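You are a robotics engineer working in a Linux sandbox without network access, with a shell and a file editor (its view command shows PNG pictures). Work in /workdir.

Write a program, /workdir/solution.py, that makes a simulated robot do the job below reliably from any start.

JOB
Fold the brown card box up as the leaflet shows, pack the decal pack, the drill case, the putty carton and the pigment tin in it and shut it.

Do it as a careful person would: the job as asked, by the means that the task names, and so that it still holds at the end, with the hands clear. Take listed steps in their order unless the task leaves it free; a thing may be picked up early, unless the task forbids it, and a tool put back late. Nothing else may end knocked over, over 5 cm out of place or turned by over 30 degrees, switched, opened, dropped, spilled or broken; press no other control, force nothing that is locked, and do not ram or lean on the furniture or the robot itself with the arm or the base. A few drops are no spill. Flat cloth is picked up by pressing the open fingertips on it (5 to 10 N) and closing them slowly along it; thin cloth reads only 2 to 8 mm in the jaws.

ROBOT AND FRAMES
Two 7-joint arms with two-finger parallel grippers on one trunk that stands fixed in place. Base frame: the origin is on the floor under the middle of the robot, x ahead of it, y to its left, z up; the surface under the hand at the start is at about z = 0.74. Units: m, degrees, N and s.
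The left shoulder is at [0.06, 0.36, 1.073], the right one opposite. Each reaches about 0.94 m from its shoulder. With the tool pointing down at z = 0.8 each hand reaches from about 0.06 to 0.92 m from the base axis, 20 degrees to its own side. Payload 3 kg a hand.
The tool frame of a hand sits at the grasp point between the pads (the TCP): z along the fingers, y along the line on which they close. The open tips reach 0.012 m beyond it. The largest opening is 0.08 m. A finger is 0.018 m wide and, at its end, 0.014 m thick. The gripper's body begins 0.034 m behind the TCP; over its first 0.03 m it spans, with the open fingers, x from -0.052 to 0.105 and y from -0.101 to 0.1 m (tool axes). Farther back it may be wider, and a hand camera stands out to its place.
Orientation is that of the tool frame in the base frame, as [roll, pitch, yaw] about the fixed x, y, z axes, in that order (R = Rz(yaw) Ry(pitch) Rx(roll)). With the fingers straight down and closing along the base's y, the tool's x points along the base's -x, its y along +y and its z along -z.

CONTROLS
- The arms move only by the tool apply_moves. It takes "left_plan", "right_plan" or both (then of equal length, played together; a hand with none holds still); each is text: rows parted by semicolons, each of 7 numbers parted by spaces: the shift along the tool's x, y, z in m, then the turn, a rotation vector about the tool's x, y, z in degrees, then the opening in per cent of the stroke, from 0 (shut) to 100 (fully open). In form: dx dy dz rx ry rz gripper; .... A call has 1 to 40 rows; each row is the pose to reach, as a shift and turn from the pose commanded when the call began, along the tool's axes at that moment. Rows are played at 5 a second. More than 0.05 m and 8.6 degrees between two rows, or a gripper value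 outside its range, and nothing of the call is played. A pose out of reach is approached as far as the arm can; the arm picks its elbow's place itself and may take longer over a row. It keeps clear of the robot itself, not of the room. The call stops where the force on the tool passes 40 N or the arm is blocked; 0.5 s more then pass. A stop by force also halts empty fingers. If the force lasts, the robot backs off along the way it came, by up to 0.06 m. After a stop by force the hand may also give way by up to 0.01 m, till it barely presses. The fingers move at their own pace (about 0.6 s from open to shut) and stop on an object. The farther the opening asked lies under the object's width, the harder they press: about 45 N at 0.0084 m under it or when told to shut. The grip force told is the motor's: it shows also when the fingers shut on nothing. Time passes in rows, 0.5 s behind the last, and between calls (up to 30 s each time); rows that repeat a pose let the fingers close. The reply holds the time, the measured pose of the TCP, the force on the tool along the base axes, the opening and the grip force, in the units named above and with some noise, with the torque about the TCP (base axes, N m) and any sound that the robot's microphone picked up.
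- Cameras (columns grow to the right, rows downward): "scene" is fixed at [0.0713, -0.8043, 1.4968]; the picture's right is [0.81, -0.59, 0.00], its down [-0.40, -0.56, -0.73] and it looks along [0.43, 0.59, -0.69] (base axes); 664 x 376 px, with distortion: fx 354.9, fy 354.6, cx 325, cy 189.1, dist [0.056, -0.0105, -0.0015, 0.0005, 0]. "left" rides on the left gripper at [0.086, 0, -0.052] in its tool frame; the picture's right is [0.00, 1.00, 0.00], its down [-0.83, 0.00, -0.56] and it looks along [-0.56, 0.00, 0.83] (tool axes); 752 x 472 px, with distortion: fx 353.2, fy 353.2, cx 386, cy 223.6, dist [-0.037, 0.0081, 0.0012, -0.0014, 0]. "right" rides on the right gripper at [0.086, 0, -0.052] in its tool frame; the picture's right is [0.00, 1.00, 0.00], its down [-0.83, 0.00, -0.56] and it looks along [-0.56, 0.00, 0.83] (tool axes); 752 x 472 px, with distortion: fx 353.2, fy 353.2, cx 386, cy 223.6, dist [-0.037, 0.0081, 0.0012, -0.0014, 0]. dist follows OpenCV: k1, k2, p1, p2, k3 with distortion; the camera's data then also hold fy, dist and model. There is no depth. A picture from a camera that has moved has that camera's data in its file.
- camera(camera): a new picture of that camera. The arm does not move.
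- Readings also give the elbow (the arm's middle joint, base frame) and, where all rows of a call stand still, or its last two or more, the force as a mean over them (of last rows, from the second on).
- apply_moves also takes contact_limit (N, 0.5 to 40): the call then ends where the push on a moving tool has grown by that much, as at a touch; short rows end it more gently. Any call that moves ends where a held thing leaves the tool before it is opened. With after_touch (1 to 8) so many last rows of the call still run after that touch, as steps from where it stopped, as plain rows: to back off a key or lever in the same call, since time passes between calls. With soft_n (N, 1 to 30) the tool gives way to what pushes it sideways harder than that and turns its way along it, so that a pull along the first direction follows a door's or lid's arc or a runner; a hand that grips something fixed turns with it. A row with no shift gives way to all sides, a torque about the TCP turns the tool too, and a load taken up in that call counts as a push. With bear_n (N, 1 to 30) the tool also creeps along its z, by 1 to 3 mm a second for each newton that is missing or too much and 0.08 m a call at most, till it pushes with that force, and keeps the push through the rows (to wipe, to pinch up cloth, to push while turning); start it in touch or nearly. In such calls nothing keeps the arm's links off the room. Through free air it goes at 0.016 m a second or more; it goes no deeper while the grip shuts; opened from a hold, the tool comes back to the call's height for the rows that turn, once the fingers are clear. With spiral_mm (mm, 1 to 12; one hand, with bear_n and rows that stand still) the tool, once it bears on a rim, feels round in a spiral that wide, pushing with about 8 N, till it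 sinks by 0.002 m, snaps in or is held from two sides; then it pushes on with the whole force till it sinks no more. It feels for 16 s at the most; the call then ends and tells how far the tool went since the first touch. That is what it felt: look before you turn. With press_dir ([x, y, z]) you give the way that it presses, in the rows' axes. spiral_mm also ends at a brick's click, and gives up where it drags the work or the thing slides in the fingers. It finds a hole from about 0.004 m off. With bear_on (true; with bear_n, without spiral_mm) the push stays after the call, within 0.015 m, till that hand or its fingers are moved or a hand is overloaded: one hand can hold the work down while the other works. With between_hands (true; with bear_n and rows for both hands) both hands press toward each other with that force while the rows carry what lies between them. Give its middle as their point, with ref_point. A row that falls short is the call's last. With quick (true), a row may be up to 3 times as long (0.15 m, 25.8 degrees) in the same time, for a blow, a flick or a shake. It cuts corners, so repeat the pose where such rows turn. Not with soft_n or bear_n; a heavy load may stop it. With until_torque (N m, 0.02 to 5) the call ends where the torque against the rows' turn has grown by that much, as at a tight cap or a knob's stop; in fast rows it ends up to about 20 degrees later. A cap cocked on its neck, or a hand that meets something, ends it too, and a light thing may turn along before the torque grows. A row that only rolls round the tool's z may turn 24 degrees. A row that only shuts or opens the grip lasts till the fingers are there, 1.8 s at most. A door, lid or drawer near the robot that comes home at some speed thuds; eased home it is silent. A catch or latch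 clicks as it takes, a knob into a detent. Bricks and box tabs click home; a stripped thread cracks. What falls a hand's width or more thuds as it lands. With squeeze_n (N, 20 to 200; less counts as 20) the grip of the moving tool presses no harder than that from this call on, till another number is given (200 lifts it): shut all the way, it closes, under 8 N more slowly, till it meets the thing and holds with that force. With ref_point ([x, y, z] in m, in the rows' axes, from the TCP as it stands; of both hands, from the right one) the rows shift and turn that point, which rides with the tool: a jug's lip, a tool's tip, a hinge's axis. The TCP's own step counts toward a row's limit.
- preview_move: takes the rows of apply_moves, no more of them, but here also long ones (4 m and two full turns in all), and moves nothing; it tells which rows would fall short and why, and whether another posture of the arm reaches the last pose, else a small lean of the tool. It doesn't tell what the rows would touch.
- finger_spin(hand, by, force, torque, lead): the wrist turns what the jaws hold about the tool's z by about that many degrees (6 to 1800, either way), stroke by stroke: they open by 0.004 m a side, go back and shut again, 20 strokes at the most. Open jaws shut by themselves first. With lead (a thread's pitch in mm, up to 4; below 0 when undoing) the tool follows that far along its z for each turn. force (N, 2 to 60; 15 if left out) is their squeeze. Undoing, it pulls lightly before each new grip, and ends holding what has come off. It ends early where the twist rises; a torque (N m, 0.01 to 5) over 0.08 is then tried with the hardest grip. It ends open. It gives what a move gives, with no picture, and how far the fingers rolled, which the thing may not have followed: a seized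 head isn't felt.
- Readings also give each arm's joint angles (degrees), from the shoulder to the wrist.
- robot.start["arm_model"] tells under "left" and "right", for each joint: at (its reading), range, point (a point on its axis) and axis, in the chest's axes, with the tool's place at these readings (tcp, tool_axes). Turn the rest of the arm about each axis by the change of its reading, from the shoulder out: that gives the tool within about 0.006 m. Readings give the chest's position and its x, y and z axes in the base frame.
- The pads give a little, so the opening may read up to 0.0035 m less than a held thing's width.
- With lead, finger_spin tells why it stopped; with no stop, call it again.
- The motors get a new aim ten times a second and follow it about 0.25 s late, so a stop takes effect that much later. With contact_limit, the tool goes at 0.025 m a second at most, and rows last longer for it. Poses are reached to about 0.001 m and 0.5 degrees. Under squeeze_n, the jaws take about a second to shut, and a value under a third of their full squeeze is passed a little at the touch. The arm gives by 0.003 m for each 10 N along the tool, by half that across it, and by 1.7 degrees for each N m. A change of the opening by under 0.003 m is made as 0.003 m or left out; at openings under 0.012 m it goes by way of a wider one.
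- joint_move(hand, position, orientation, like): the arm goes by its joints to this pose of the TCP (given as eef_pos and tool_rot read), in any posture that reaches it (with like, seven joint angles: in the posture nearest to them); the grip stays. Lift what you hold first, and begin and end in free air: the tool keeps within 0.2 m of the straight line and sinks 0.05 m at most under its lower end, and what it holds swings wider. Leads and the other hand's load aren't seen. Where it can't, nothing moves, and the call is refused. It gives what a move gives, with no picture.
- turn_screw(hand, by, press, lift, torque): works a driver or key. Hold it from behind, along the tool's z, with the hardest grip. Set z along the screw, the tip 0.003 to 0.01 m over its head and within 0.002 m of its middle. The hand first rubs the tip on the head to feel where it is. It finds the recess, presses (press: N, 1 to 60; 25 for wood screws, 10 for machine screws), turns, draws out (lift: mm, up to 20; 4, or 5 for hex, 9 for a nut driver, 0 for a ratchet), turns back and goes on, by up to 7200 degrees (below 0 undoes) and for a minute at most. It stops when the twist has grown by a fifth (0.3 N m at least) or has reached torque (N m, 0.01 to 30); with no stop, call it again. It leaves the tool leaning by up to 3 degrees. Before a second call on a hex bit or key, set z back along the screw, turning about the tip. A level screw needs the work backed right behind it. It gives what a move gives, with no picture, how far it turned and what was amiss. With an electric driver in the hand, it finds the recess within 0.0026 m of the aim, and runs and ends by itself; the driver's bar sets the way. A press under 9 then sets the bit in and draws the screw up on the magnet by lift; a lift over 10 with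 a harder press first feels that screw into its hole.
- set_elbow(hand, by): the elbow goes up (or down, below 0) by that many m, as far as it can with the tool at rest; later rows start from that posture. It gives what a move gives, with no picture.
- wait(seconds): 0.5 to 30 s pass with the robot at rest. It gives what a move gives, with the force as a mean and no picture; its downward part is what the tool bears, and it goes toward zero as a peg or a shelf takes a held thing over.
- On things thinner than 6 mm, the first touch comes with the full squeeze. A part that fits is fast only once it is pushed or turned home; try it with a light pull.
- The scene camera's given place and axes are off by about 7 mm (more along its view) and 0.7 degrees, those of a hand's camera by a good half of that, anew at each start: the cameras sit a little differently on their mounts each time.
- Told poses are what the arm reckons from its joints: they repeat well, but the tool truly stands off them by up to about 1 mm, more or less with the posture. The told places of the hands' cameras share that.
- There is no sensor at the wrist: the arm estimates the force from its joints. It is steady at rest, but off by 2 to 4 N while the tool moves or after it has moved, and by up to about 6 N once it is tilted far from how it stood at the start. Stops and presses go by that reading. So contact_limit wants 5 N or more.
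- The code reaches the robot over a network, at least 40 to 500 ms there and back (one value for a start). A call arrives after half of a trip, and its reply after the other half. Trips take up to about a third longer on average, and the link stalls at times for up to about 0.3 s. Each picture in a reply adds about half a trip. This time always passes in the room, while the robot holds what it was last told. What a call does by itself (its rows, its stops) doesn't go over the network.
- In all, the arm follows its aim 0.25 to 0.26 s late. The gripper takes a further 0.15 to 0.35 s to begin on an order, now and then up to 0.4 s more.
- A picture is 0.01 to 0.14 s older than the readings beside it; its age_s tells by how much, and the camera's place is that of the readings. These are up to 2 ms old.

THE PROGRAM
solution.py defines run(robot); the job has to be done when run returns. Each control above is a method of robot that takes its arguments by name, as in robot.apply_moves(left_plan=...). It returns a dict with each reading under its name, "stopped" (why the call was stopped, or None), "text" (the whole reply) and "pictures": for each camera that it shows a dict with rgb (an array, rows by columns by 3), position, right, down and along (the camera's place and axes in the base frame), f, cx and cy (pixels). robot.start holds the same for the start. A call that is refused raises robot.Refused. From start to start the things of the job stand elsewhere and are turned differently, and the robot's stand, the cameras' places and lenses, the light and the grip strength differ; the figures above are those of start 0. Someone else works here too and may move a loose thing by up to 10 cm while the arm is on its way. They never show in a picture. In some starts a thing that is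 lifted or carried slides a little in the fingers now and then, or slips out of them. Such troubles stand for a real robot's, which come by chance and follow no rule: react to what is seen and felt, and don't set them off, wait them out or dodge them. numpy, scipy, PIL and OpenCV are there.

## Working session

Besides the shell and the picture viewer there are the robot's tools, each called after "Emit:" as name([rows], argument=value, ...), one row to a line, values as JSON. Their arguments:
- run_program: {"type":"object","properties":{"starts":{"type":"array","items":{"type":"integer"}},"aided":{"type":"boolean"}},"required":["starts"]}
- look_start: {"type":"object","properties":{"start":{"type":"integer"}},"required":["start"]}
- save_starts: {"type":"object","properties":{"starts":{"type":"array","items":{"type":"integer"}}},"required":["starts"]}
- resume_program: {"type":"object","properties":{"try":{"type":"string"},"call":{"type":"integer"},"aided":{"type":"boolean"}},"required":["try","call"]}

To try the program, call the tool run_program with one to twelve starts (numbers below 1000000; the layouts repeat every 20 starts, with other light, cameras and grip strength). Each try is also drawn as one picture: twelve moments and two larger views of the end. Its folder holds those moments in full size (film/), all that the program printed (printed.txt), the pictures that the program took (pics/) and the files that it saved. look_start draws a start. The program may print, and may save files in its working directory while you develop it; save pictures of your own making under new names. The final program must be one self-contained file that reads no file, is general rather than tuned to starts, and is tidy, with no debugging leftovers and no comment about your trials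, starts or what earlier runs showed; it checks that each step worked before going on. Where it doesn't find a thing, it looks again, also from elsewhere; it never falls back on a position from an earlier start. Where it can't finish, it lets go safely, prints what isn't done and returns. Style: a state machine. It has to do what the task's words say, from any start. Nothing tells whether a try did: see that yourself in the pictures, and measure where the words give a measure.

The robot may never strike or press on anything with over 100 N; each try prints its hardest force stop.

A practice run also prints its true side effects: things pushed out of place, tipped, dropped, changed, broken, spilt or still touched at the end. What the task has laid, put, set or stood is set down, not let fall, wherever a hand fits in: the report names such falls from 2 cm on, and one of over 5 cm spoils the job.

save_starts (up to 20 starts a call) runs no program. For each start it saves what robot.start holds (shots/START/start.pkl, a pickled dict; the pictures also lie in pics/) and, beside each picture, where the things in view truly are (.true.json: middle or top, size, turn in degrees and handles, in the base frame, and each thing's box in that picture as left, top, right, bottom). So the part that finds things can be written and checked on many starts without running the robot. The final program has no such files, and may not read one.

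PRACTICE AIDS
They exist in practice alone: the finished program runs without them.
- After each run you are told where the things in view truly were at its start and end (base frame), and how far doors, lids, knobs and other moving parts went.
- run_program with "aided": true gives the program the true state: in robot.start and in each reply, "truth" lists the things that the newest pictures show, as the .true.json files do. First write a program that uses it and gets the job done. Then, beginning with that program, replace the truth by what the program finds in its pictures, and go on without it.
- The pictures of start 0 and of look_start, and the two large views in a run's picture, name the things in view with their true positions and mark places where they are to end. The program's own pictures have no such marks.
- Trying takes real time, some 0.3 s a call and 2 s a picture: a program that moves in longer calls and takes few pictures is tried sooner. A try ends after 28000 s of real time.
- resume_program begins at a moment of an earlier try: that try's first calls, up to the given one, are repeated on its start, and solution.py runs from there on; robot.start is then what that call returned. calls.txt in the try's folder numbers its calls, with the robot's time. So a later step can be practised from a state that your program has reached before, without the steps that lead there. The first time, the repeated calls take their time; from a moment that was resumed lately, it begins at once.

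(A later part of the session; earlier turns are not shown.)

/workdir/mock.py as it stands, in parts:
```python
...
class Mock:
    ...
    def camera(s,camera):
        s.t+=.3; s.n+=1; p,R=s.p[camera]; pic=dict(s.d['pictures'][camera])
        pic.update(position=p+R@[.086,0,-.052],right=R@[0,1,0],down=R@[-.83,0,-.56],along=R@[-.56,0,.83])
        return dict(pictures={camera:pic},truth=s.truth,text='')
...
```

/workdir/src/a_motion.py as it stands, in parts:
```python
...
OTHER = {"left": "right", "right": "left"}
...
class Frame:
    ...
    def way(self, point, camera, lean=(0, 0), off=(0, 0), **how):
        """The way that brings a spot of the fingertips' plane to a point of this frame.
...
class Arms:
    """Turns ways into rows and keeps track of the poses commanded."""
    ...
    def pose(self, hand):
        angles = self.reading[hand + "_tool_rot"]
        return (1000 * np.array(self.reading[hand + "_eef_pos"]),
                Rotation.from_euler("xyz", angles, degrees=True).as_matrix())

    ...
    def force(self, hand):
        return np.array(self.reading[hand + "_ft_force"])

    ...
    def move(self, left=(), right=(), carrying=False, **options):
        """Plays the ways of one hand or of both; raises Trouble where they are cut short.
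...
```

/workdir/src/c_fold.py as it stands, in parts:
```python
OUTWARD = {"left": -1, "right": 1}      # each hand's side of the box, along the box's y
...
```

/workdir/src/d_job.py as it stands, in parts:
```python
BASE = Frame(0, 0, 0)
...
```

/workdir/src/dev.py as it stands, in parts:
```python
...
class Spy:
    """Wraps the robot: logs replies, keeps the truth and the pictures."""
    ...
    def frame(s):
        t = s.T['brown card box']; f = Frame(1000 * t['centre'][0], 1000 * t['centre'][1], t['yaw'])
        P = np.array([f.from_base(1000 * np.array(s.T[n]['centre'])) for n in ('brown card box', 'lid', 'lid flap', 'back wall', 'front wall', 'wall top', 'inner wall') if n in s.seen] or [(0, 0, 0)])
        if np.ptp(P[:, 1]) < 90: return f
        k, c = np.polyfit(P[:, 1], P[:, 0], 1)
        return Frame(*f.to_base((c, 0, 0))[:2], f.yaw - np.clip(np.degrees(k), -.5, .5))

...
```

```bash
cd /workdir; cat src/d_job.py; cat src/dev.py; cat e20.py; cat lg.sh mk.sh
```

```text
BASE = Frame(0, 0, 0)
SHOULDERS = {"left": np.array([60, 360]), "right": np.array([60, -360])}
MIDDLE = np.array([0, 58, 0])
LID = [(x * side, y) for side in (-1, 1) for x, y in ((92, -72), (92, 0), (92, 72), (132, 185), (132, 236), (70, 302))] + [
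    (0, y) for y in range(-72, 303, 62)]
STRIP = LID + [(x * side, y) for side in (-1, 1) for x, y in ((45, -185), (86, -182), (50, -130), (105, -128))]
BLANK = STRIP + [(x * side, y) for side in (-1, 1) for x, y in ((135, -127), (144, -108), (144, -55), (144, 0), (144, 55), (144, 108))]
STEPS = [("side wall", 1), ("side wall", -1), ("back ear", -1), ("back ear", 1), ("front ear", 1), ("front ear", -1),
         ("front wall", 0), ("inner wall", 0), ("wing", 1), ("wing", -1), ("flap", 0), ("back wall", 0)]


def needs(step, side):
    """The spots of the box's frame that have to be free for a step, and those over which each wrist comes."""
    tray = LID + [(x, -170) for x in (-90, 0, 90)]
    if step == "side wall":
        return BLANK + [(side * 190, -45), (side * 190, -5), (0, -232)], {"right": [(side * 118, -25)], "left": [(0, -205)]}
    if step == "back ear":
        return STRIP + [(side * 205, 100), (0, -232)], {"right": [(side * 135, 100)], "left": [(0, -205)]}
    if step == "front ear":
        return STRIP + [(side * 205, -100)], {"right": [(0, 220)], "left": [(side * 130, -100)]}
    if step in ("front wall", "inner wall"):
        return STRIP + [(0, -210)], {"right": [(0, 220)], "left": [(0, 32)]}
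    if step == "wing":
        return tray + [(side * 200, 195), (side * 200, 235)], {"right": [(side * 170, 215), (0, 215)], "left": [(0, -60)]}
    return tray + [(0, 380)], {"right": [(0, 215), (0, 400)], "left": [(-50, 0), (0, -220)]}


def spread(x, y, yaw, spots):
    """Where spots of the box come to lie for many places of it at once."""
    x, y, yaw = (np.asarray(value, float)[..., None] for value in (x, y, yaw))
    along, across = np.array(spots, float).T
    return np.stack([x + cos(yaw) * along - sin(yaw) * across, y + sin(yaw) * along + cos(yaw) * across], -1)


def strain(hand, spots):
    """By how much spots are too near to a shoulder or too far from it."""
    reach = np.linalg.norm(spots - SHOULDERS[hand], axis=-1)
    return np.maximum(np.maximum(285 - reach, reach - 765), 0)


def work_place(table, box, steps):
    """A place for the box that suits the first of these steps and, less so, the next; None where it lies well enough."""
    def cost(step, *place):
        room, wrists = needs(*step)
        tight = np.maximum(18 - table.clearance(spread(*place, room)).min(-1), 0)
        over = np.maximum(12 - table.inside(spread(*place, [(92, -72), (92, 72), (55, -150), (55, 170)])).min(-1), 0)
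        reach = sum(strain(hand, spread(*place, wrists[hand])).max(-1) for hand in HANDS)
        return (tight ** 2 + over ** 2) / 10 + (reach / 6) ** 2 + (wrap(place[2] - 183) / 13) ** 4

    x, y, yaw = places = np.meshgrid(np.arange(340, 700, 5), np.arange(-380, 40, 10), np.arange(162, 205, 3))
    first = cost(steps[0], *places)
    if cost(steps[0], box.x, box.y, box.yaw) < first.min() + 4:
        return None
    costs = 3 * first + sum(np.minimum(cost(step, *places), 6) for step in steps[1:5])
    costs += (np.hypot(x - box.x, y - box.y) / 120) ** 2 + (np.hypot(x - 530, y + 130) / 120) ** 2 + ((yaw - 182) / 12) ** 2
    return Frame(*(values.flat[costs.argmin()] for values in places))


def first_wall(table, box):
    """The side wall that is easiest to fold where the blank lies, and the hand for it."""
    def cost(hand, side):
        place, end = (box.x, box.y, box.yaw), end_of(hand, box.yaw)
        room = table.clearance(spread(*place, [(side * 165, -25 * end), (side * 190, -45 * end), (side * 190, -5 * end)]))
        wrists = {hand: [(side * 125, -25 * end), (side * 60, -25 * end)], OTHER[hand]: [(0, -205 * end)]}
        reach = sum(strain(each, spread(*place, wrists[each])).max() for each in HANDS)
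        return max(18 - room.min(), 0) + reach / 2 + 3 * (hand == "left") + 2 * (side * cos(box.yaw) > 0)

    return min(product(HANDS, (1, -1)), key=lambda choice: cost(*choice))


def slide_plan(table, box, place, sides):
    """How to take the card to a new place by a side wall: the hand, the wall, the frames to pass and the camera's side.

    The frames lie on a bow that keeps the card off the things around.
    """
    first, last, best = box.to_base(MIDDLE)[:2], place.to_base(MIDDLE)[:2], (np.inf,)
    swing = wrap(place.yaw - box.yaw)
    outline = [(x, y) for x, y in BLANK if not (y < 130 and abs(x) > 110 and np.sign(x) in sides)]
    for swing in [swing] + [swing - 360 * np.sign(swing)] * int(abs(swing) > 150):
        for bow in product(range(-120, 121, 20), repeat=2):
            length = np.linalg.norm(last - first) + 3 * np.linalg.norm(bow) + 3.3 * abs(swing)
            steps = np.linspace(0, 1, int(length / 22) + 3)
            yaws = box.yaw + swing * steps
            middles = first + np.outer(steps, last - first) + np.outer(4 * steps * (1 - steps), bow)
            poses = *(middles - spread(0, 0, yaws, [MIDDLE[:2]])[:, 0]).T, yaws
            tight = np.maximum(15 - table.clearance(spread(*poses, outline)).min(1), 0)
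            over = np.maximum(60 - table.inside(middles), 0)
            for hand, side in product(HANDS, sides):
                reach = strain(hand, spread(*poses, [(side * 92, 0)])[:, 0])
                cost = np.sum(tight ** 2 + over ** 2 + (reach / 2) ** 2) + length + 100 * (hand == "left") - side
                camera = np.sign(sin(box.yaw + swing / 2)) if abs(swing) > 90 else end_of(hand, box.yaw)
                if cost < best[0]:
                    best = cost, hand, side, [Frame(*pose) for pose in zip(*poses)][1:], camera
    return best[1:]


import pickle
np.set_printoptions(precision=1, suppress=True, linewidth=200)
SHORT = {'right side': 'S+', 'left side': 'S-', 'right back ear': 'eb+', 'left back ear': 'eb-', 'right front ear': 'ef+',
         'left front ear': 'ef-', 'front wall': 'F', 'wall top': 'T', 'inner wall': 'I', 'back wall': 'B', 'lid': 'L',
         'right lid wing': 'w+', 'left lid wing': 'w-', 'lid flap': 'fl'}


class Spy:
    """Wraps the robot: logs replies, keeps the truth and the pictures."""

    def __init__(s, robot):
        s.robot, s.start, s.Refused, s.T, s.seen, s.pics, s.n = robot, robot.start, robot.Refused, {}, [], [], 0
        s.state, s.log, s.tag = {}, [], ''
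        s.note(robot.start)
        for h in HANDS:
            if h in robot.start.get('pictures', {}): s.keep(robot.start, h)

    def note(s, r):
        s.seen = []
        for t in r.get('truth') or []:
            n = t['name'].replace('brown card box ', ''); s.T[n] = t; s.seen.append(n)
        if 'left_eef_pos' in r: s.state = {k: v for k, v in r.items() if k not in ('pictures', 'text', 'truth')}

    def keep(s, r, cam):
        p = dict(r['pictures'][cam]); p.update(cam=cam, state=s.state, truth=r.get('truth'), tag='%d %s' % (s.n, s.tag))
        s.pics.append(p)

    def say(s, *a): s.log.append(' '.join(map(str, a)))

    def __getattr__(s, name):
        def call(**a):
            r = getattr(s.robot, name)(**a); s.n += 1; s.note(r)
            if name == 'camera': s.keep(r, a['camera'])
            else:
                extra = [l[:130] for l in r['text'].split('\n') if l and not l.startswith(('time_s', 'left_', 'right_', 'chest', 'left joints', 'right joints'))
                         and 'changed by as much' not in l and 'stops so far' not in l]
                if extra: s.say('   >>', s.n, extra)
            return r
        return call

    def save(s):
        pickle.dump(s.pics, open('views.pkl', 'wb')); open('log.txt', 'w').write('\n'.join(s.log) + '\n')

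    def frame(s):
        t = s.T['brown card box']; f = Frame(1000 * t['centre'][0], 1000 * t['centre'][1], t['yaw'])
        P = np.array([f.from_base(1000 * np.array(s.T[n]['centre'])) for n in ('brown card box', 'lid', 'lid flap', 'back wall', 'front wall', 'wall top', 'inner wall') if n in s.seen] or [(0, 0, 0)])
        if np.ptp(P[:, 1]) < 90: return f
        k, c = np.polyfit(P[:, 1], P[:, 0], 1)
        return Frame(*f.to_base((c, 0, 0))[:2], f.yaw - np.clip(np.degrees(k), -.5, .5))

    def show(s, tag, arms, box, hands=HANDS):
        o = '#%d %.0fs %s' % (s.n, arms.reading['time_s'], tag)
        last = s.__dict__.setdefault('last', {})
        for h in hands:
            now = np.r_[arms.tip(h), arms.gap(h), arms.force(h) / 2]
            if h not in last or np.abs(now - last[h]).max() > 1.6:
                last[h] = now
                o += ' %s%s g%.0f F%s' % (h[0], box.from_base(arms.tip(h)).round(0).astype(int), arms.gap(h), (box.axes.T @ arms.force(h)).round(0).astype(int))
        for n in SHORT:
            if n in s.seen and abs(s.T[n]['now'] - last.get(n, 0)) > 1.9:
                last[n] = s.T[n]['now']; o += ' %s=%.0f' % (SHORT[n], last[n])
        if 'brown card box' in s.seen:
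            b = s.T['brown card box']; t = s.frame(); now = np.r_[box.from_base(t.origin)[:2], wrap(t.yaw - box.yaw)]
            if np.abs(now - last.get('box', 99)).max() > 1.1 or b['tilt'] > 2:
                last['box'] = now; o += ' | box %s %s' % (now, b['tilt'] or '')
        s.say(o.replace('   ', ' ').replace('  ', ' ').replace('[ ', '['))


ITEMS = {"decal pack": (66, 40, 16), "drill case": (58, 36, 17), "pigment tin": (39, 39, 18), "putty carton": (82, 26, 18)}
SLOTS = {"decal pack": (-40, -11, 0), "drill case": (42, -13, 0), "pigment tin": (39, 36, 90), "putty carton": (-26, 42, 0)}


class Dev:
    def __init__(s, robot):
        s.spy = s.robot = Spy(robot); s.arms = Arms(s.spy); s.f = Folder(s.arms)
        s.fixes = {hand: np.zeros(6) for hand in HANDS}

    def look(s, hand, tag=''):
        s.spy.tag = tag
        return View(s.robot.camera(camera=hand)["pictures"][hand], hand, s.arms.pose(hand), s.arms.gap(hand), s.fixes)

    def blank(s, box, views, earlier=(), reaches=(16, 8, 4)):
        for reach in reaches:
            group = box, [(view, crease_marks(view, box, reach)) for view in views]
            frames, miss = fit(list(earlier) + [group], HANDS); box = frames[-1]
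        s.spy.say('fit', len(miss), np.median(miss).round(2), s.fixes)
        return box, group[1]

    def main(s):
        arms, f, spy = s.arms, s.f, s.spy
        views = [View(s.robot.start["pictures"][h], h, arms.pose(h), 80, s.fixes) for h in HANDS]
        ways = {h: [arms.shifted(h, (0, 0, 1090 - arms.aim[h][0][2])), BASE.way((555, y, 460), (-1, 0), (34, 0), gap=80, rest=1)] for h, y in (('left', 170), ('right', -230))}
        arms.move(**ways); arms.settle(*HANDS)
        top = [s.look(h, 'survey') for h in HANDS]
        box, score = find_blank(top[1:]) if not MOCK else (spy.frame(), 1)
        spy.say('coarse', score)
        groups = [s.blank(box, top)] if not MOCK else [(box, 0)]
        f.box = box = groups[0][0]
        f.note('survey')
        def peek(hand, tag):
            s.look(hand, tag); f.note(tag)
            if 'brown card box' in spy.seen: f.box = spy.frame()
        def looking(hand, x=0):
            end = end_of(hand, f.box.yaw)
            return f.box.way((x, 70 * end, 190), (0, end), (0, -8 * end), gap=80, rest=1)
        def close_look(tag, hand, side):
            B = f.box; end = end_of(hand, B.yaw)
            arms.move(**{hand: [looking(hand, side * 50)], OTHER[hand]: [B.way((0, -165 * end, 170), (0, -end), (0, -5 * end), gap=80, rest=1)]})
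            arms.settle(*HANDS)
            return [s.look(h, tag) for h in HANDS]
        table = Table(top + views, box) if not MOCK else MOCK
        hand, side = first_wall(table, box); holder = OTHER[hand]
        close = close_look('close', hand, side)
        if not MOCK: f.box = s.blank(f.box, close, groups)[0]
        f.note('close %s %d' % (hand, side))
        arms.move(**{holder: [f.hover(holder)]})
        f.hold(holder)
        close.append(s.look(hand, 'held'))
        if not MOCK: f.box = s.blank(f.box, close, groups, (8, 4))[0]
        f.note('held')
        def again(action, name, least, looker):
            for _ in range(3):
                try: action()
                except Trouble as e:
                    spy.say(e); arms.move(**{OTHER[looker]: [arms.shifted(OTHER[looker], (0, 0, 70), step=15)]})
                peek(looker, name)
                if MOCK or spy.T[name]['now'] > least: return
            raise Trouble(name)
        LR = {1: 'right', -1: 'left'}
        again(lambda: f.side_wall(hand, side), LR[side] + ' side', 70, holder)
        steps, up = [('side wall', -side)] + STEPS[2:], [side]
        if hand == 'left': arms.move(**{holder: f.let_go(holder, 170)}); holder = None
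        for k, (name, side) in enumerate(steps):
            if name == STOP: return
            place = work_place(table, f.box, steps[k:]) if name != 'inner wall' else None
            if place: spy.say('place', name, place.x, place.y, place.yaw)
            if k >= 7:
                if holder:
                    f.grip_tray(); arms.move(right=f.let_go('right', 90)); holder = None
                if place: f.shift_tray(place)
                if name == 'wing': f.wing(side)
                elif name == 'flap': f.flap()
                else: f.back_wall(); break
                arms.move(right=[f.box.way((0, 250, 150), (0, 1), (0, -10), gap=80, rest=1)]); s.look('right', name); f.note(name)
                continue
            worker = 'right' if k < 3 else 'left'
            if place:
                if holder: arms.move(**{holder: f.let_go(holder, 170)}); holder = None
                hand, wall, path, camera = slide_plan(table, f.box, place, up)
                spy.say(hand, wall, len(path), camera)
                arms.move(**{OTHER[hand]: [BASE.way((480, -330 * OUTWARD[OTHER[hand]] - 100, 230), (0, -OUTWARD[OTHER[hand]]), gap=80)], hand: [arms.shifted(hand, (0, 0, 20))]})
                f.slide(hand, wall, path, camera)
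                if MOCK: spy.T['brown card box'].update(centre=[place.x / 1000, place.y / 1000, .741], yaw=place.yaw)
            if not holder:
                close_look('moved', worker, side); f.note('moved'); f.box = spy.frame()
            if holder != OTHER[worker]:
                out = 145 if worker == 'right' else 160
                arms.move(**{OTHER[worker]: [f.hover(OTHER[worker], 90, out)]}); f.hold(OTHER[worker], out)
                arms.move(**{worker: (f.let_go(worker, 90) if holder else []) + [looking(worker)]})
                holder = OTHER[worker]; peek(worker, 'held')
            if name == 'side wall': again(lambda: f.side_wall('right', side), LR[side] + ' side', 70, holder); up.append(side)
            elif name.endswith('ear'): again(lambda: f.ear(worker, side), LR[side] + ' ' + name, 75, holder)
            elif name == 'front wall': again(f.front_wall, 'front wall', 20, holder)
            else:
                if f.inner_wall() < 2 and not MOCK: raise Trouble('no click')
                peek('right', 'inner wall')
            if k in (0, 2, 4, 5, 6):
                arms.move(**{worker: [looking(worker)]}); peek(worker, 'after ' + name)
        f.free_tray()
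        def over_box(tag): arms.move(left=[f.box.way((0, -60, 190), (0, -1), (0, 5), gap=80, rest=1)]); peek('left', tag)
        over_box('back wall')
        arms.move(left=[f.box.way((0, -330, 260), (1, 0), gap=80, rest=1)], right=[f.astride(34, 0, 210)]); s.look('left', 'board')
        for name, size in ITEMS.items():
            def truth():
                t = spy.T[name]; return Frame(1000 * t['centre'][0], 1000 * t['centre'][1], 45 + (t['yaw'] - 45) % 180 if size[0] > size[1] else 135), 1000 * t['foot_top_z'][1] - TABLE
            item, top = truth(); gap = size[1] + 12
            arms.move(left=[item.way((0, 0, 125), (1, 0), gap=gap, rest=1)]); arms.settle('left'); s.look('left', name); item, top = truth()
            arms.move(left=[item.way((0, 0, top + 15), (1, 0)), item.way((0, 0, top - 8), (1, 0), step=8), item.way((0, 0, top - 8), (1, 0), gap=0)], squeeze_n=30)
            f.note('grip ' + name)
            x, y, turned = SLOTS[name]
            at = lambda z, **how: f.box.way((x, y, z), (cos(turned), -sin(turned)), **how)
            low = 3 + size[2] - 8
            arms.move(left=[item.way((0, 0, 85), (1, 0), step=25), at(85, step=35), at(low + 12, step=20), at(low, step=4)], carrying=True)
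            f.note('set')
            arms.move(left=[at(low, gap=size[1] + 7, rest=1), at(125, step=30)], squeeze_n=200)
            s.look('left', 'placed'); t = spy.T[name]
            spy.say(name, f.box.from_base(1000 * np.array(t['centre'])), wrap(t['yaw'] - f.box.yaw, 180), t['tilt'])
        over_box('packed')
        f.shut()
        arms.move(right=[f.box.way((0, 150, 220), (1, 0), gap=80, rest=1)])
        over_box('shut'); s.look('right', 'shut')


MOCK, STOP = 0, ''


def run(robot):
    d = Dev(robot)
    try: d.main()
    except Trouble as e: print(e); d.spy.say(e); d.f.note('trouble'); d.look('right', 'trouble'); d.look('left', 'trouble')
    finally: d.spy.save()
#!/bin/sh
# lg.sh RUN START [tail]
grep -v ^fit runs/$1_start$2/log.txt | sed 's/ (the readings are from.*//; s/the force on the tool passed its limit at//' | cut -c1-200 | tail -${3:-200}
#!/bin/sh
cat src/[a-d]_*.py src/dev.py $1 > solution.py
```

```bash
cd /workdir; cat src/b_view.py; ./lg.sh 066 21 40; echo; ./lg.sh 066 38 40; cat mock.py; cat off.py
```

```text
MOUNT_ERROR = np.array([3, 3, 5, 0.35, 0.35, 0.35])


class View:
    """A picture with the camera that took it. fix is the mount's error: a shift and a turn in the camera's axes."""

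    def __init__(self, picture, hand, pose, gap, fixes):
        self.picture, self.hand, self.fixes = picture, hand, fixes
        self.rgb = picture["rgb"].astype(np.float32)
        self.shade = np.log(self.rgb.mean(2) + 6)
        self.told = 1000 * np.array(picture["position"]), np.stack([picture[k] for k in ("right", "down", "along")], 1)
        self.open = np.ones(self.shade.shape, np.uint8)
        for side in (-1, 1):
            for near, far in ((((-10, 10), (-2, 16), (13, -10)), ()), (((-11, 11), (3, 26), (-10,)), ((-12, 12), (3, 32), (-34,)))):
                corners = [(x, side * (gap / 2 + y), z) for part in (near, far) if part for x, y, z in product(*part)]
                outline = self.pixels(pose[0] + np.array(corners) @ pose[1].T, np.zeros(6))
                cv2.fillConvexPoly(self.open, cv2.convexHull(np.int32(outline[np.isfinite(outline[:, 0])])), 0)
        self.open = cv2.erode(self.open, np.ones((25, 25), np.uint8), borderValue=1)

    @property
    def eye(self):
        return self.told[0] + self.told[1] @ self.fixes[self.hand][:3]

    def pixels(self, points, fix=None):
        fix = self.fixes[self.hand] if fix is None else fix
        p = ((points - self.told[0]) @ self.told[1] - fix[:3]) @ turn(fix[3:])
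        depth = np.where(p[..., 2] > 1, p[..., 2], np.nan)
        a, b = p[..., 0] / depth, p[..., 1] / depth
        k1, k2, p1, p2, k3 = self.picture.get("dist", np.zeros(5))
        r = np.where(a * a + b * b < 3, a * a + b * b, np.nan)
        scale = 1 + r * (k1 + r * (k2 + r * k3))
        return np.stack([self.picture["cx"] + self.picture["f"] * (a * scale + 2 * p1 * a * b + p2 * (r + 2 * a * a)),
                         self.picture["cy"] + self.picture.get("fy", self.picture["f"])
                         * (b * scale + 2 * p2 * a * b + p1 * (r + 2 * b * b))], -1)

    def read(self, image, pixels):
        """The image's values at these pixels, and which of them the picture shows."""
        flat = np.nan_to_num(pixels, nan=-9).astype(np.float32).reshape(-1, pixels.shape[-2], 2)
        values = cv2.remap(image, flat, None, cv2.INTER_LINEAR, borderMode=cv2.BORDER_REPLICATE)
        shown = cv2.remap(self.open, flat, None, cv2.INTER_NEAREST) > 0
        return values.reshape(pixels.shape[:-1] + image.shape[2:]), shown.reshape(pixels.shape[:-1])

    def plan(self, image, grid, height):
        """The image laid on a level plane, at the (x, y) of a grid."""
        return self.read(image, self.pixels(np.dstack([grid, np.full(grid.shape[:2], TABLE + height)])))

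    def warmth(self):
        """How far each pixel's colour lies toward that of wood and card; grey is near zero."""
        red, _, blue = cv2.split(cv2.GaussianBlur(self.rgb, (0, 0), 1.2))
        return np.log((red + 4) / (blue + 4))


def grid_of(xs, ys):
    return np.dstack(np.meshgrid(xs, ys, indexing="ij")).astype(float)


# The creases that show on the flat blank: the axis that each runs along, its place on the other one, its two ends.
CREASES = [(0, -71.5, -28, 28), (0, 71.5, -84, 84), (0, 125, -80, 80), (0, 257, -78, 78), (0, -124.8, -80, 80)] + [
    crease for side in (-1, 1) for crease in ((1, side * 91.5, -62, 62), (1, side * 87, 142, 246),
                                              (0, -68.3, side * 119 - 19, side * 119 + 19),
                                              (0, 68.3, side * 119 - 19, side * 119 + 19))]


def find_blank(views, around=(520, -170), reach=(440, 520), cell=2.5):
    """Searches the table for the blank's pattern of creases. Gives its frame and how well the pattern showed."""
    grid = grid_of(*(c + np.arange(-r, r + 1, cell) for c, r in zip(around, reach)))
    bends, weight = np.zeros((3,) + grid.shape[:2], np.float32), np.zeros(grid.shape[:2], np.float32)
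    for view in views:
        shade, shown = view.plan(view.shade, grid, 3)
        shown = cv2.erode(np.uint8(shown & (view.plan(view.warmth(), grid, 3)[0] > 0.22)), np.ones((5, 5), np.uint8))
        shade = cv2.GaussianBlur(shade, (0, 0), 3.0 / cell)
        for bend, (rows, columns) in zip(bends, ((2, 0), (1, 1), (0, 2))):
            bend += shown * cv2.Sobel(shade, cv2.CV_32F, columns, rows) / 4
        weight += shown
    bends /= np.maximum(weight, 1)
    best = (0, None)
    for yaw in np.arange(0, 180, 1.5):
        c, s = cos(yaw), sin(yaw)
        across = (s * s * bends[0] - 2 * s * c * bends[1] + c * c * bends[2],
                  c * c * bends[0] + 2 * s * c * bends[1] + s * s * bends[2])
        pieces = [np.clip(sum(moved(bend, np.array(way) * k) for k in range(-3, 4)) / 7 / 0.008, -1, 1)
                  for bend, way in zip(across, ((c, s), (-s, c)))]
        for flip in (1, -1):
            score = np.zeros_like(weight)
            for axis, place, first, last in CREASES:
                for along in np.arange(first + 9, last - 8, 18):
                    x, y = (along, place) if axis == 0 else (place, along)
                    add_moved(score, pieces[axis], flip * np.array([c * x - s * y, s * x + c * y]) / cell)
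            spot = np.unravel_index(score.argmax(), score.shape)
            if score[spot] > best[0]:
                best = score[spot], Frame(*grid[spot], yaw + (0 if flip > 0 else 180))
    return best[1], best[0] / sum(len(np.arange(first + 9, last - 8, 18)) for _, _, first, last in CREASES)


def moved(image, by):
    return cv2.warpAffine(image, np.float32([[1, 0, -by[1]], [0, 1, -by[0]]]), image.shape[::-1])


def add_moved(total, image, by):
    (i, j), (n, m) = np.int32(np.round(by)), image.shape
    total[max(0, -i):n - max(0, i), max(0, -j):m - max(0, j)] += image[max(0, i):n - max(0, -i), max(0, j):m - max(0, -j)]


def crease_marks(view, box, reach, creases=CREASES):
    """Finds the dark middle of each short piece of crease. Gives its places in the box, pixels and weighted normals."""
    middles, alongs = [], []
    for axis, place, first, last in creases:
        for along in np.linspace(first + 9, last - 9, max(1, int((last - first) / 18))):
            middles.append((along, place, 3) if axis == 0 else (place, along, 3))
            alongs.append((1 - axis, axis, 0))
    middles, alongs = np.array(middles, float), np.array(alongs, float)
    normals = alongs[:, [1, 0, 2]]
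    offsets = np.arange(-reach - 10, reach + 10.1, 0.5)
    spots = (middles[:, None, None] + alongs[:, None, None] * np.linspace(-8, 8, 13)[:, None, None]
             + normals[:, None, None] * offsets[:, None])
    shade, shown = view.read(view.shade, view.pixels(box.to_base(spots)))
    darkness = gaussian_filter1d(shade.mean(1), 6, order=2)[:, 20:-20] * 36
    peak = np.clip(darkness.argmax(1), 1, darkness.shape[1] - 2)
    before, top, after = (darkness[np.arange(len(peak)), peak + k] for k in (-1, 0, 1))
    good = shown.all((1, 2)) & (top > 0.007) & (top < 0.06) & (top > before) & (top > after)
    off = offsets[20 + peak] + 0.25 * (after - before) / np.maximum(2 * top - before - after, 1e-9)
    return marks(view, box, middles[good], alongs[good], normals[good], off[good])


def marks(view, box, middles, alongs, normals, offsets):
    """Edges seen offsets beside their middles, as (middles, pixels, normals in the picture in mm per pixel)."""
    seen = middles + normals * offsets[:, None]
    pixels = view.pixels(box.to_base(seen))
    run = view.pixels(box.to_base(seen + alongs)) - pixels
    run /= np.linalg.norm(run, axis=1, keepdims=True)
    size = np.linalg.norm(box.to_base(seen) - view.eye, axis=1, keepdims=True) / view.picture["f"]
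    return middles, pixels, run[:, ::-1] * (1, -1) * size


def fit(groups, mounts=()):
    """The frames that best suit the marks; a group is a frame and [(view, marks)] taken while the box lay still.

    The errors of the cameras' mounts that are named are fitted along. Gives the frames and the last group's misses.
    """
    fixes, count = groups[0][1][0][0].fixes, 3 * len(groups)

    def misses(values):
        trial = fixes | dict(zip(mounts, values[count:].reshape(-1, 6)))
        return [np.concatenate([((view.pixels(Frame(*pose).to_base(places), trial[view.hand]) - pixels) * normals).sum(1)
                                for view, (places, pixels, normals) in found])
                for pose, (_, found) in zip(values[:count].reshape(-1, 3), groups)]

    values = np.concatenate([(box.x, box.y, box.yaw) for box, _ in groups] + [fixes[hand] for hand in mounts])
    trust = np.r_[np.zeros(count), np.tile(MOUNT_ERROR, len(mounts)) ** -2.0]
    for tolerance in (8, 4, 2, 1, 1, 1):
        miss = np.nan_to_num(np.concatenate(misses(values)))
        slopes = np.nan_to_num(np.stack([(np.concatenate(misses(values + step)) - miss) / 0.01
                                         for step in 0.01 * np.eye(len(values))], 1))
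        weighted = slopes.T / (1 + (miss / tolerance) ** 2)
        values = values - np.linalg.solve(weighted @ slopes + np.diag(trust + 1e-3), weighted @ miss + trust * values)
    fixes.update(zip(mounts, values[count:].reshape(-1, 6)))
    return [Frame(*pose) for pose in values[:count].reshape(-1, 3)], np.abs(misses(values)[-1])


class Table:
    """What is known of the table top: its near edge and how far each spot is from anything that stands on it."""

    CORNER, CELL = np.array([120.0, -900.0]), 5.0

    def __init__(self, views, box):
        grid = grid_of(np.arange(self.CORNER[0], 1100, self.CELL), np.arange(self.CORNER[1], 600, self.CELL))
        card = box.to_base([(x, y, 3) for x in range(-80, 81, 20) for y in range(-160, 241, 20)])[None]
        bare, known = np.zeros(grid.shape[:2], bool), np.zeros(grid.shape[:2], bool)
        samples = [view.read(view.warmth(), view.pixels(card)) for view in views]
        for view in views:
            level = np.percentile(np.concatenate([values[shown] for other, (values, shown) in zip(views, samples)
                                                  if other.hand == view.hand] + [[0.5]]), 25)
            warm, shown = view.plan(view.warmth(), grid, 0)
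            bare |= cv2.morphologyEx(np.uint8(shown & (warm > level - 0.11)), cv2.MORPH_OPEN, np.ones((5, 5))) > 0
            known |= shown
        columns = np.flatnonzero((np.abs(grid[0, :, 1] - box.y) < 420) & bare.any(0))
        self.slope, self.edge = theilslopes(grid[bare[:, columns].argmax(0), columns, 0], grid[0, columns, 1],
                                            method="joint")[:2]
        taken = known & ~bare & (self.inside(grid) > 25)
        taken = cv2.morphologyEx(np.uint8(taken), cv2.MORPH_OPEN, np.ones((3, 3)))
        for outline in cv2.findContours(taken, cv2.RETR_EXTERNAL, cv2.CHAIN_APPROX_SIMPLE)[0]:
            hull = cv2.convexHull(outline)
            cv2.fillPoly(taken, [hull if cv2.contourArea(hull) < 1.4 * cv2.contourArea(outline) else outline], 1)
        taken = cv2.morphologyEx(taken, cv2.MORPH_CLOSE, cv2.getStructuringElement(cv2.MORPH_ELLIPSE, (21, 21)))
        self.room = self.CELL * (distance_transform_edt(1 - taken) - distance_transform_edt(taken))

    def inside(self, points):
        """How far points lie behind the near edge."""
        return points[..., 0] - self.edge - self.slope * points[..., 1]

    def clearance(self, points):
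        cells = np.moveaxis((points[..., :2] - self.CORNER) / self.CELL, -1, 0)
        return map_coordinates(self.room, cells, order=1, mode="nearest")
coarse 0.9550306
#3 2s survey l[-275 -344 461] g80 F[-1 1 -2] r[-97 14 460] g80 F[2 -1 0] | box [-3.3 -0.1 0.6] 
#6 12s close right 1 l[5 -165 170] g80 F[-1 0 0] r[53 70 191] g80 F[2 0 0] | box [0.9 0.2 0.3] 
#10 18s held l[-1 -137 5] g80 F[0 -10 25]
#12 24s lag -0.4 table 1.0 r[113 -26 3] g80 F[0 1 10]
#13 26s pressed pad 0.2 -0.4 r[105 -26 2] g80 F[14 2 20]
#14 30s raised back 4.1 r[102 -26 19] g68 F[16 0 16] S+=36 | box [-0.4 0.6 0.6] 
#15 31s loose r[111 -26 5] g80 F[2 1 -1] S+=13
#17 41s held l[-2 -135 4] g80 F[-2 -5 23] r[18 -26 30] g80 F[8 0 17] S+=152 eb+=-40 ef+=-39 | box [-2.1 1.5 1. ] 
#19 42s right side r[68 -26 82] g80 F[1 0 -2] S+=86 eb+=-16 ef+=-16
place side wall 470 -280 186
   >> 20 ['left hand out of reach, approached as far as the arm can: row 6 (row 6: the arm would meet the other arm; short by 0.015 m and 0.0']
a move ended early (out of reach)
#20 45s trouble l[0 -138 156] g80 F[-1 -1 -1] | box [0.8 -0.5 -0. ] 

coarse 0.88496333
#3 2s survey l[338 -238 460] g80 F[1 -1 -1] r[105 88 459] g80 F[2 -2 -2] | box [4. -0.7 0.4] 
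#6 12s close left 1 l[48 -71 190] g80 F[0 -1 -1] r[-1 165 170] g80 F[1 -2 -2] | box [1.4 -0.8 -0.1] 
#10 18s held r[0 136 5] g80 F[6 2 26]
#12 22s lag 0.4 table 1.6 l[110 25 3] g80 F[1 -2 8]
#13 24s pressed pad -3.3 0.1 l[101 24 3] g80 F[15 -5 13] r[-3 136 5] g80 F[-1 1 24] | box [-3.2 -1.4 -0.9] 
   >> 14 ['stopped in row 2 (left hand):  40 N
a move ended early (stopped in row 2 (left hand):  40 N
#16 27s right side l[99 24 72] g66 F[0 0 -2] r[-6 137 6] g80 F[-1 0 5] | box [-8.7 -0.4 -1.6] 
#18 30s lag -0.7 table 1.9 l[113 26 4] g80 F[2 -1 6] | box [0. -0. -0.1] 
#19 33s pressed pad -4.1 -0.6 l[100 24 2] g80 F[7 -1 11] | box [-4.1 1.4 -1.1] 
   >> 20 ['left hand out of reach, approached as far as the arm can: row 8 (row 8: the arm would meet the other arm; short by 0.005 m and 5.0']
a move ended early (out of reach)
#22 38s right side l[98 25 68] g65 F[1 -1 -2] | box [-22.3 6.9 -5.1] 
#24 41s lag -2.2 table 1.8 l[114 25 3] g80 F[6 -1 15] | box [-0.2 0. -0.1] 
#25 44s pressed pad -4.7 0.4 l[100 25 3] g80 F[13 -1 21] | box [-4.6 1. -1. ] 
   >> 26 ['left hand out of reach, approached as far as the arm can: row 4 (row 4: the arm would meet the other arm; short by 0.003 m and 1.0']
a move ended early (out of reach)
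#28 47s right side l[102 25 59] g66 F[0 0 -1] | box [-7.3 1.8 -1.7] 
right side
#28 47s trouble | box [0. 0. 0.] 
import sys,pickle,numpy as np,kin
from scipy.spatial.transform import Rotation as Rot
class Mock:
    class Refused(Exception): pass
    def __init__(s,start,box=None,quiet=False):
        d=pickle.load(open(f'shots/{start}/start.pkl','rb')); s.d=d; s.quiet=quiet
        s.truth=[t for t in pickle.load(open('layouts.pkl','rb'))[start].values() if not t['name'].startswith('brown card box ')]
        if box:
            for t in s.truth:
                if t['name']=='brown card box': t['centre']=[box[0]/1000,box[1]/1000,.741]; t['yaw']=box[2]
        s.q={h:np.array(d[h+'_joint angles']) for h in('left','right')}
        s.p={h:(np.array(d[h+'_eef_pos']),Rot.from_euler('xyz',d[h+'_tool_rot'],degrees=True).as_matrix()) for h in s.q}
        s.g={h:.08 for h in s.q}; s.t=0; s.n=0; s.log=[]; s.cloud=[]; s.S={h:kin.spheres(h,s.q[h],.08) for h in s.q}
        s.start=s.reply(); s.start['pictures']=d['pictures']
    def reply(s):
        r=dict(stopped=None,text='',time_s=s.t,truth=s.truth)
        for h in s.q:
            r[h+'_eef_pos']=s.p[h][0]; r[h+'_tool_rot']=Rot.from_matrix(s.p[h][1]).as_euler('xyz',degrees=True)
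            z=(s.p[h][0]+.012*s.p[h][1][:,2])[2]*1000-740
            r[h+'_finger_gap']=s.g[h] or (.009 if z>33 else .003); r[h+'_ft_force']=np.array([0,0,max(0,3-z)/.38]); r[h+'_joint angles']=s.q[h]; r[h+'_finger_force']=0
        return r
    def camera(s,camera):
        s.t+=.3; s.n+=1; p,R=s.p[camera]; pic=dict(s.d['pictures'][camera])
        pic.update(position=p+R@[.086,0,-.052],right=R@[0,1,0],down=R@[-.83,0,-.56],along=R@[-.56,0,.83])
        return dict(pictures={camera:pic},truth=s.truth,text='')
    def wait(s,seconds): s.t+=seconds+.3; s.n+=1; return s.reply()
    def apply_moves(s,**a):
        s.n+=1
        rows={h:np.array([[float(v) for v in r.split()] for r in a[h+'_plan'].split(';')]) for h in s.q if h+'_plan' in a}
        p0=dict(s.p); n=len(next(iter(rows.values()))); err=0; hh=lk=9; lim=99
        for i in range(n):
            for h in rows:
                r=rows[h][i]; p=p0[h][0]+p0[h][1]@r[:3]; R=p0[h][1]@Rot.from_rotvec(r[3:6],degrees=True).as_matrix()
                assert np.linalg.norm(p-s.p[h][0])<.0501 and Rot.from_matrix(R.T@s.p[h][1]).magnitude()<np.radians(8.6)
                s.p[h]=(p,R); s.g[h]=r[6]*.0008
                s.q[h],e=kin.ik(h,p,R,s.q[h],it=20); err=max(err,e); s.S[h]=kin.spheres(h,s.q[h],s.g[h]); s.cloud.append((s.n,s.S[h][0]))
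                lim=min(lim,(s.q[h]-kin.LO).min(),(kin.HI-s.q[h]).min())
            (A,ta),(B,tb)=s.S['left'],s.S['right']
            d=np.linalg.norm(A[:,None,:3]-B[None,:,:3],axis=2)-A[:,3,None]-B[None,:,3]
            ha=np.array([t[0]>=6 for t in ta]); hb=np.array([t[0]>=6 for t in tb]); m=ha[:,None]&hb[None]
            hh=min(hh,d[m].min()); lk=min(lk,d[~m].min())
        s.t+=n*.2+.8
        s.log.append((s.n,n,err*1000,hh*1000,lk*1000,lim))
        return s.reply()
def play(start,box,quiet=False):
    import off,glob
    vs=off.load(sorted(glob.glob('runs/063_start%d'%(start+20))+glob.glob('runs/015_start%d'%start))[-1])
    top=[v for v in vs if v.tag and 'survey' in v.tag] or vs[:2]
    table=off.Table(top+off.start_views(start,vs[0].fixes),off.true_frame([v for v in top if v.hand=='right'][0]))
    m=Mock(start,box,quiet); g={}; exec(open('solution.py').read(),g); g['MOCK']=table; m.tags=[]
    g['Spy'].show=lambda s,tag,*a,**k: m.tags.append((s.n,m.t,tag)); g['Spy'].save=lambda s:0
    g['Folder'].raise_edge=lambda f,hand,at,length: f.move(**{hand:[at(length+7,85),at(length+7,16),at(length+7,3,step=7),at(length-6,.6,step=2.4),at(length-20,27)]}) or 2
    g['run'](m); return m
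if __name__=='__main__':
    m=play(int(sys.argv[1]),[float(a) for a in sys.argv[2:5]] if len(sys.argv)>4 else None)
    o=[];last=0
    for n,t,tag in m.tags:
        L=np.array([l for l in m.log if last<l[0]<=n] or [(0,0,0,99,99,99)]); last=n
        bad=('ik%.0f '%L[:,2].max())*bool(L[:,2].max()>2)+('h%.0f '%L[:,3].min())*bool(L[:,3].min()<15)+('l%.0f '%L[:,4].min())*bool(L[:,4].min()<-15)
        if bad: o.append('#%d %s: %s'%(n,tag,bad))
    print(sys.argv[1],round(m.t),'; '.join(o)[:700]); pickle.dump(m.cloud,open('cloud.pkl','wb'))
import pickle,glob,time,sys
for f in sorted(glob.glob('src/[ab]_*.py')): exec(open(f).read())
np.set_printoptions(precision=1,suppress=True,linewidth=200)
def load(run):
    v=pickle.load(open(run+'/views.pkl','rb')); fixes={h:np.zeros(6) for h in HANDS}; out=[]
    for p in v:
        if p['cam']=='scene': continue
        st=p['state']; h=p['cam']
        pose=(1000*np.array(st[h+'_eef_pos']),Rotation.from_euler('xyz',st[h+'_tool_rot'],degrees=True).as_matrix())
        w=View(p,h,pose,1000*st[h+'_finger_gap'],fixes); w.truth={t['name'].replace('brown card box ',''):t for t in p['truth'] or []}; w.tag=p.get('tag'); out.append(w)
    return out
def true_frame(w):
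    t=w.truth['brown card box']; return Frame(1000*t['centre'][0],1000*t['centre'][1],t['yaw'])
def diff(a,b): return np.r_[b.from_base(a.origin)[:2],wrap(a.yaw-b.yaw)]
def start_views(s,fixes):
    d=pickle.load(open(f'shots/{s}/start.pkl','rb'))
    return [View(d['pictures'][h],h,(1000*np.array(d[h+'_eef_pos']),Rotation.from_euler('xyz',d[h+'_tool_rot'],degrees=True).as_matrix()),80,fixes) for h in HANDS]
```

View /workdir/start0/pics/000_scene.png

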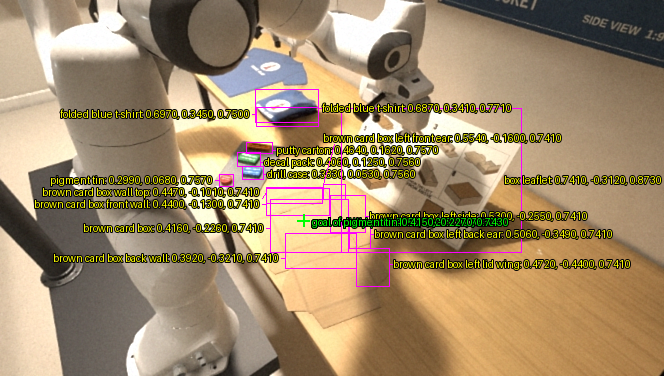

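```bash
cd /workdir; cat kin.py | head -50; cat > e24.py <<'EOF'


def run(robot):
    spy = Spy(robot); arms = Arms(spy); data = []
    spy.camera(camera='right')
    box = spy.frame() if 'brown card box' in spy.T else None
    def log(h, tag):
        r = arms.reading
        data.append(dict(hand=h, tag=tag, aim=arms.aim[h], pose=arms.pose(h), F=arms.force(h), T=np.array(r[h + '_ft_torque']), q=np.array(r[h + '_joint angles'])))
    try:
        for h, spots in (('right', ((0, 200), (60, 0))), ('left', ((0, -125), (-40, 0)))):
            e = OUTWARD[h]
            arms.move(**{OTHER[h]: [BASE.way((480, -330 * OUTWARD[OTHER[h]] - 100, 300), (0, -OUTWARD[OTHER[h]]), gap=80)]})
            for x, y in spots:
                def at(dx, dy, z, lean=(0, 0), **k): return box.way((x + dx, y + dy, z), (0, e), lean, gap=80, **k)
                arms.move(**{h: [at(0, 0, 120), at(0, 0, 20), at(0, 0, 7, step=5, rest=2)]}); log(h, 'free')
                for tag, w in (('z0', at(0, 0, 0, step=2.5, rest=2)), ('z', at(0, 0, -4, step=2, rest=2)), ('x', at(1.5, 0, -4, rest=2)), ('xx', at(3, 0, -4, rest=2)), ('0', at(1, 0, -4, rest=2)), ('y', at(1, 2, -4, rest=2)), ('-y', at(1, -2, -4, rest=2)),
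                               ('tilt', at(1, 0, -4, (1.5, 0), rest=2)), ('-tilt', at(1, 0, -4, (-1.5, 0), rest=2)), ('up', at(0, 0, 7, step=4, rest=2))):
                    arms.move(**{h: [w]}); log(h, tag)
                arms.move(**{h: [at(0, 0, 120)]})
    except Trouble as e: print(e)
    pickle.dump((data, robot.start['arm_model']), open('ident.pkl', 'wb'))
EOF
./mk.sh e24.py
```

```text
import numpy as np
from scipy.spatial.transform import Rotation as Rot
A=[0,0,0,0.0825,-0.0825,0,0.088]; D=[0.333,0,0.316,0,0.384,0,0]; AL=np.radians([0,-90,90,90,-90,90,90])
LO=np.array([-164,-99,-164,6,-164,-33,-209.]); HI=np.array([164,99,164,174,164,179,119.])
def std(h,r):
    s=1 if h=='right' else -1
    return np.radians([s*r[0],r[1],s*r[2],-r[3],s*r[4],180-r[5],s*r[6]+45])
SG={h:np.array([s,1,s,-1,s,-1,s]) for h,s in(('right',1),('left',-1))}
def frames(h,r):
    q=std(h,r); T=np.eye(4); T[:3,3]=(0.06,-0.36 if h=='right' else 0.36,0.74); out=[]
    for i in range(7):
        c,s,ca,sa=np.cos(q[i]),np.sin(q[i]),np.cos(AL[i]),np.sin(AL[i])
        T=T@np.array([[c,-s,0,A[i]],[s*ca,c*ca,-sa,-sa*D[i]],[s*sa,c*sa,ca,ca*D[i]],[0,0,0,1]]); out.append(T)
    c=s=np.sqrt(.5)
    out.append(T@np.array([[-c,-s,0,0],[s,-c,0,0],[0,0,1,0.207],[0,0,0,1]]))
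    return out
def fk(h,r):
    T=frames(h,r)[-1]; return T[:3,3],T[:3,:3]
def logm(R):
    w=np.array([R[2,1]-R[1,2],R[0,2]-R[2,0],R[1,0]-R[0,1]])/2; s=np.linalg.norm(w); c=(np.trace(R)-1)/2
    if s<1e-9: return w
    return w*np.arctan2(s,c)/s
REST=np.array([0,0,0,110,0,70,-45.])
def ik(h,p,R,r0,it=40,pull=0.15):
    r=np.array(r0,float)
    for k in range(it):
        F=frames(h,r); T=F[-1]
        e=np.r_[p-T[:3,3],0.3*logm(R@T[:3,:3].T)]
        if k>3 and np.linalg.norm(e)<1e-4: break
        Z=np.array([f[:3,2] for f in F[:7]]); O=np.array([f[:3,3] for f in F[:7]])
        J=np.vstack([np.cross(Z,T[:3,3]-O).T,0.3*Z.T])*SG[h]
        u=(2*r-LO-HI)/(HI-LO)
        grad=-pull*(u**7*3+0.1*np.radians(r-REST)*np.array([0,0,1,0,1,0,0])) if k<it-15 else np.zeros(7)
        free=np.ones(7)
        for _ in range(3):
            Jf=J*free; Ji=Jf.T@np.linalg.inv(Jf@Jf.T+1e-5*np.eye(6))
            dq=Ji@e+free*(grad-Ji@(Jf@grad))
            bad=((r>=HI-1e-6)&(dq>0))|((r<=LO+1e-6)&(dq<0))
            if not bad.any(): break
            free[bad]=0
        m=np.abs(dq).max()
        if m>0.25: dq*=0.25/m
        r=np.clip(r+np.degrees(dq),LO,HI)
    p1,R1=fk(h,r)
    return r,np.linalg.norm(np.r_[p-p1,0.3*logm(R@R1.T)])
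def seg(a,b,r,n): return [(*(np.array(a)+(np.array(b)-np.array(a))*t),r) for t in np.linspace(0,1,n)]
LINK={2:seg((0,0,-.22),(0,0,-.07),.06,4)+[(0.0825,0.04,0,.06)],3:seg((0,0,-.05),(0,0,.05),.06,3)+seg((-.0825,.03,0),(-.0825,.1,0),.058,2),
      4:seg((0,0,-.26),(0,0,-.2),.058,2)+seg((0,.05,-.19),(0,.08,-.13),.04,2)+seg((0,.085,-.10),(0,.085,-.03),.03,3)+[(0,.075,0,.054)],
      5:seg((0,0,-.0),(0,0,.012),.046,2)+[(0.044,0,0,.046)]+seg((.088,-.02,0),(.088,.04,0),.044,3),
      6:seg((0,0,.05),(0,0,.075),.044,2)}
```

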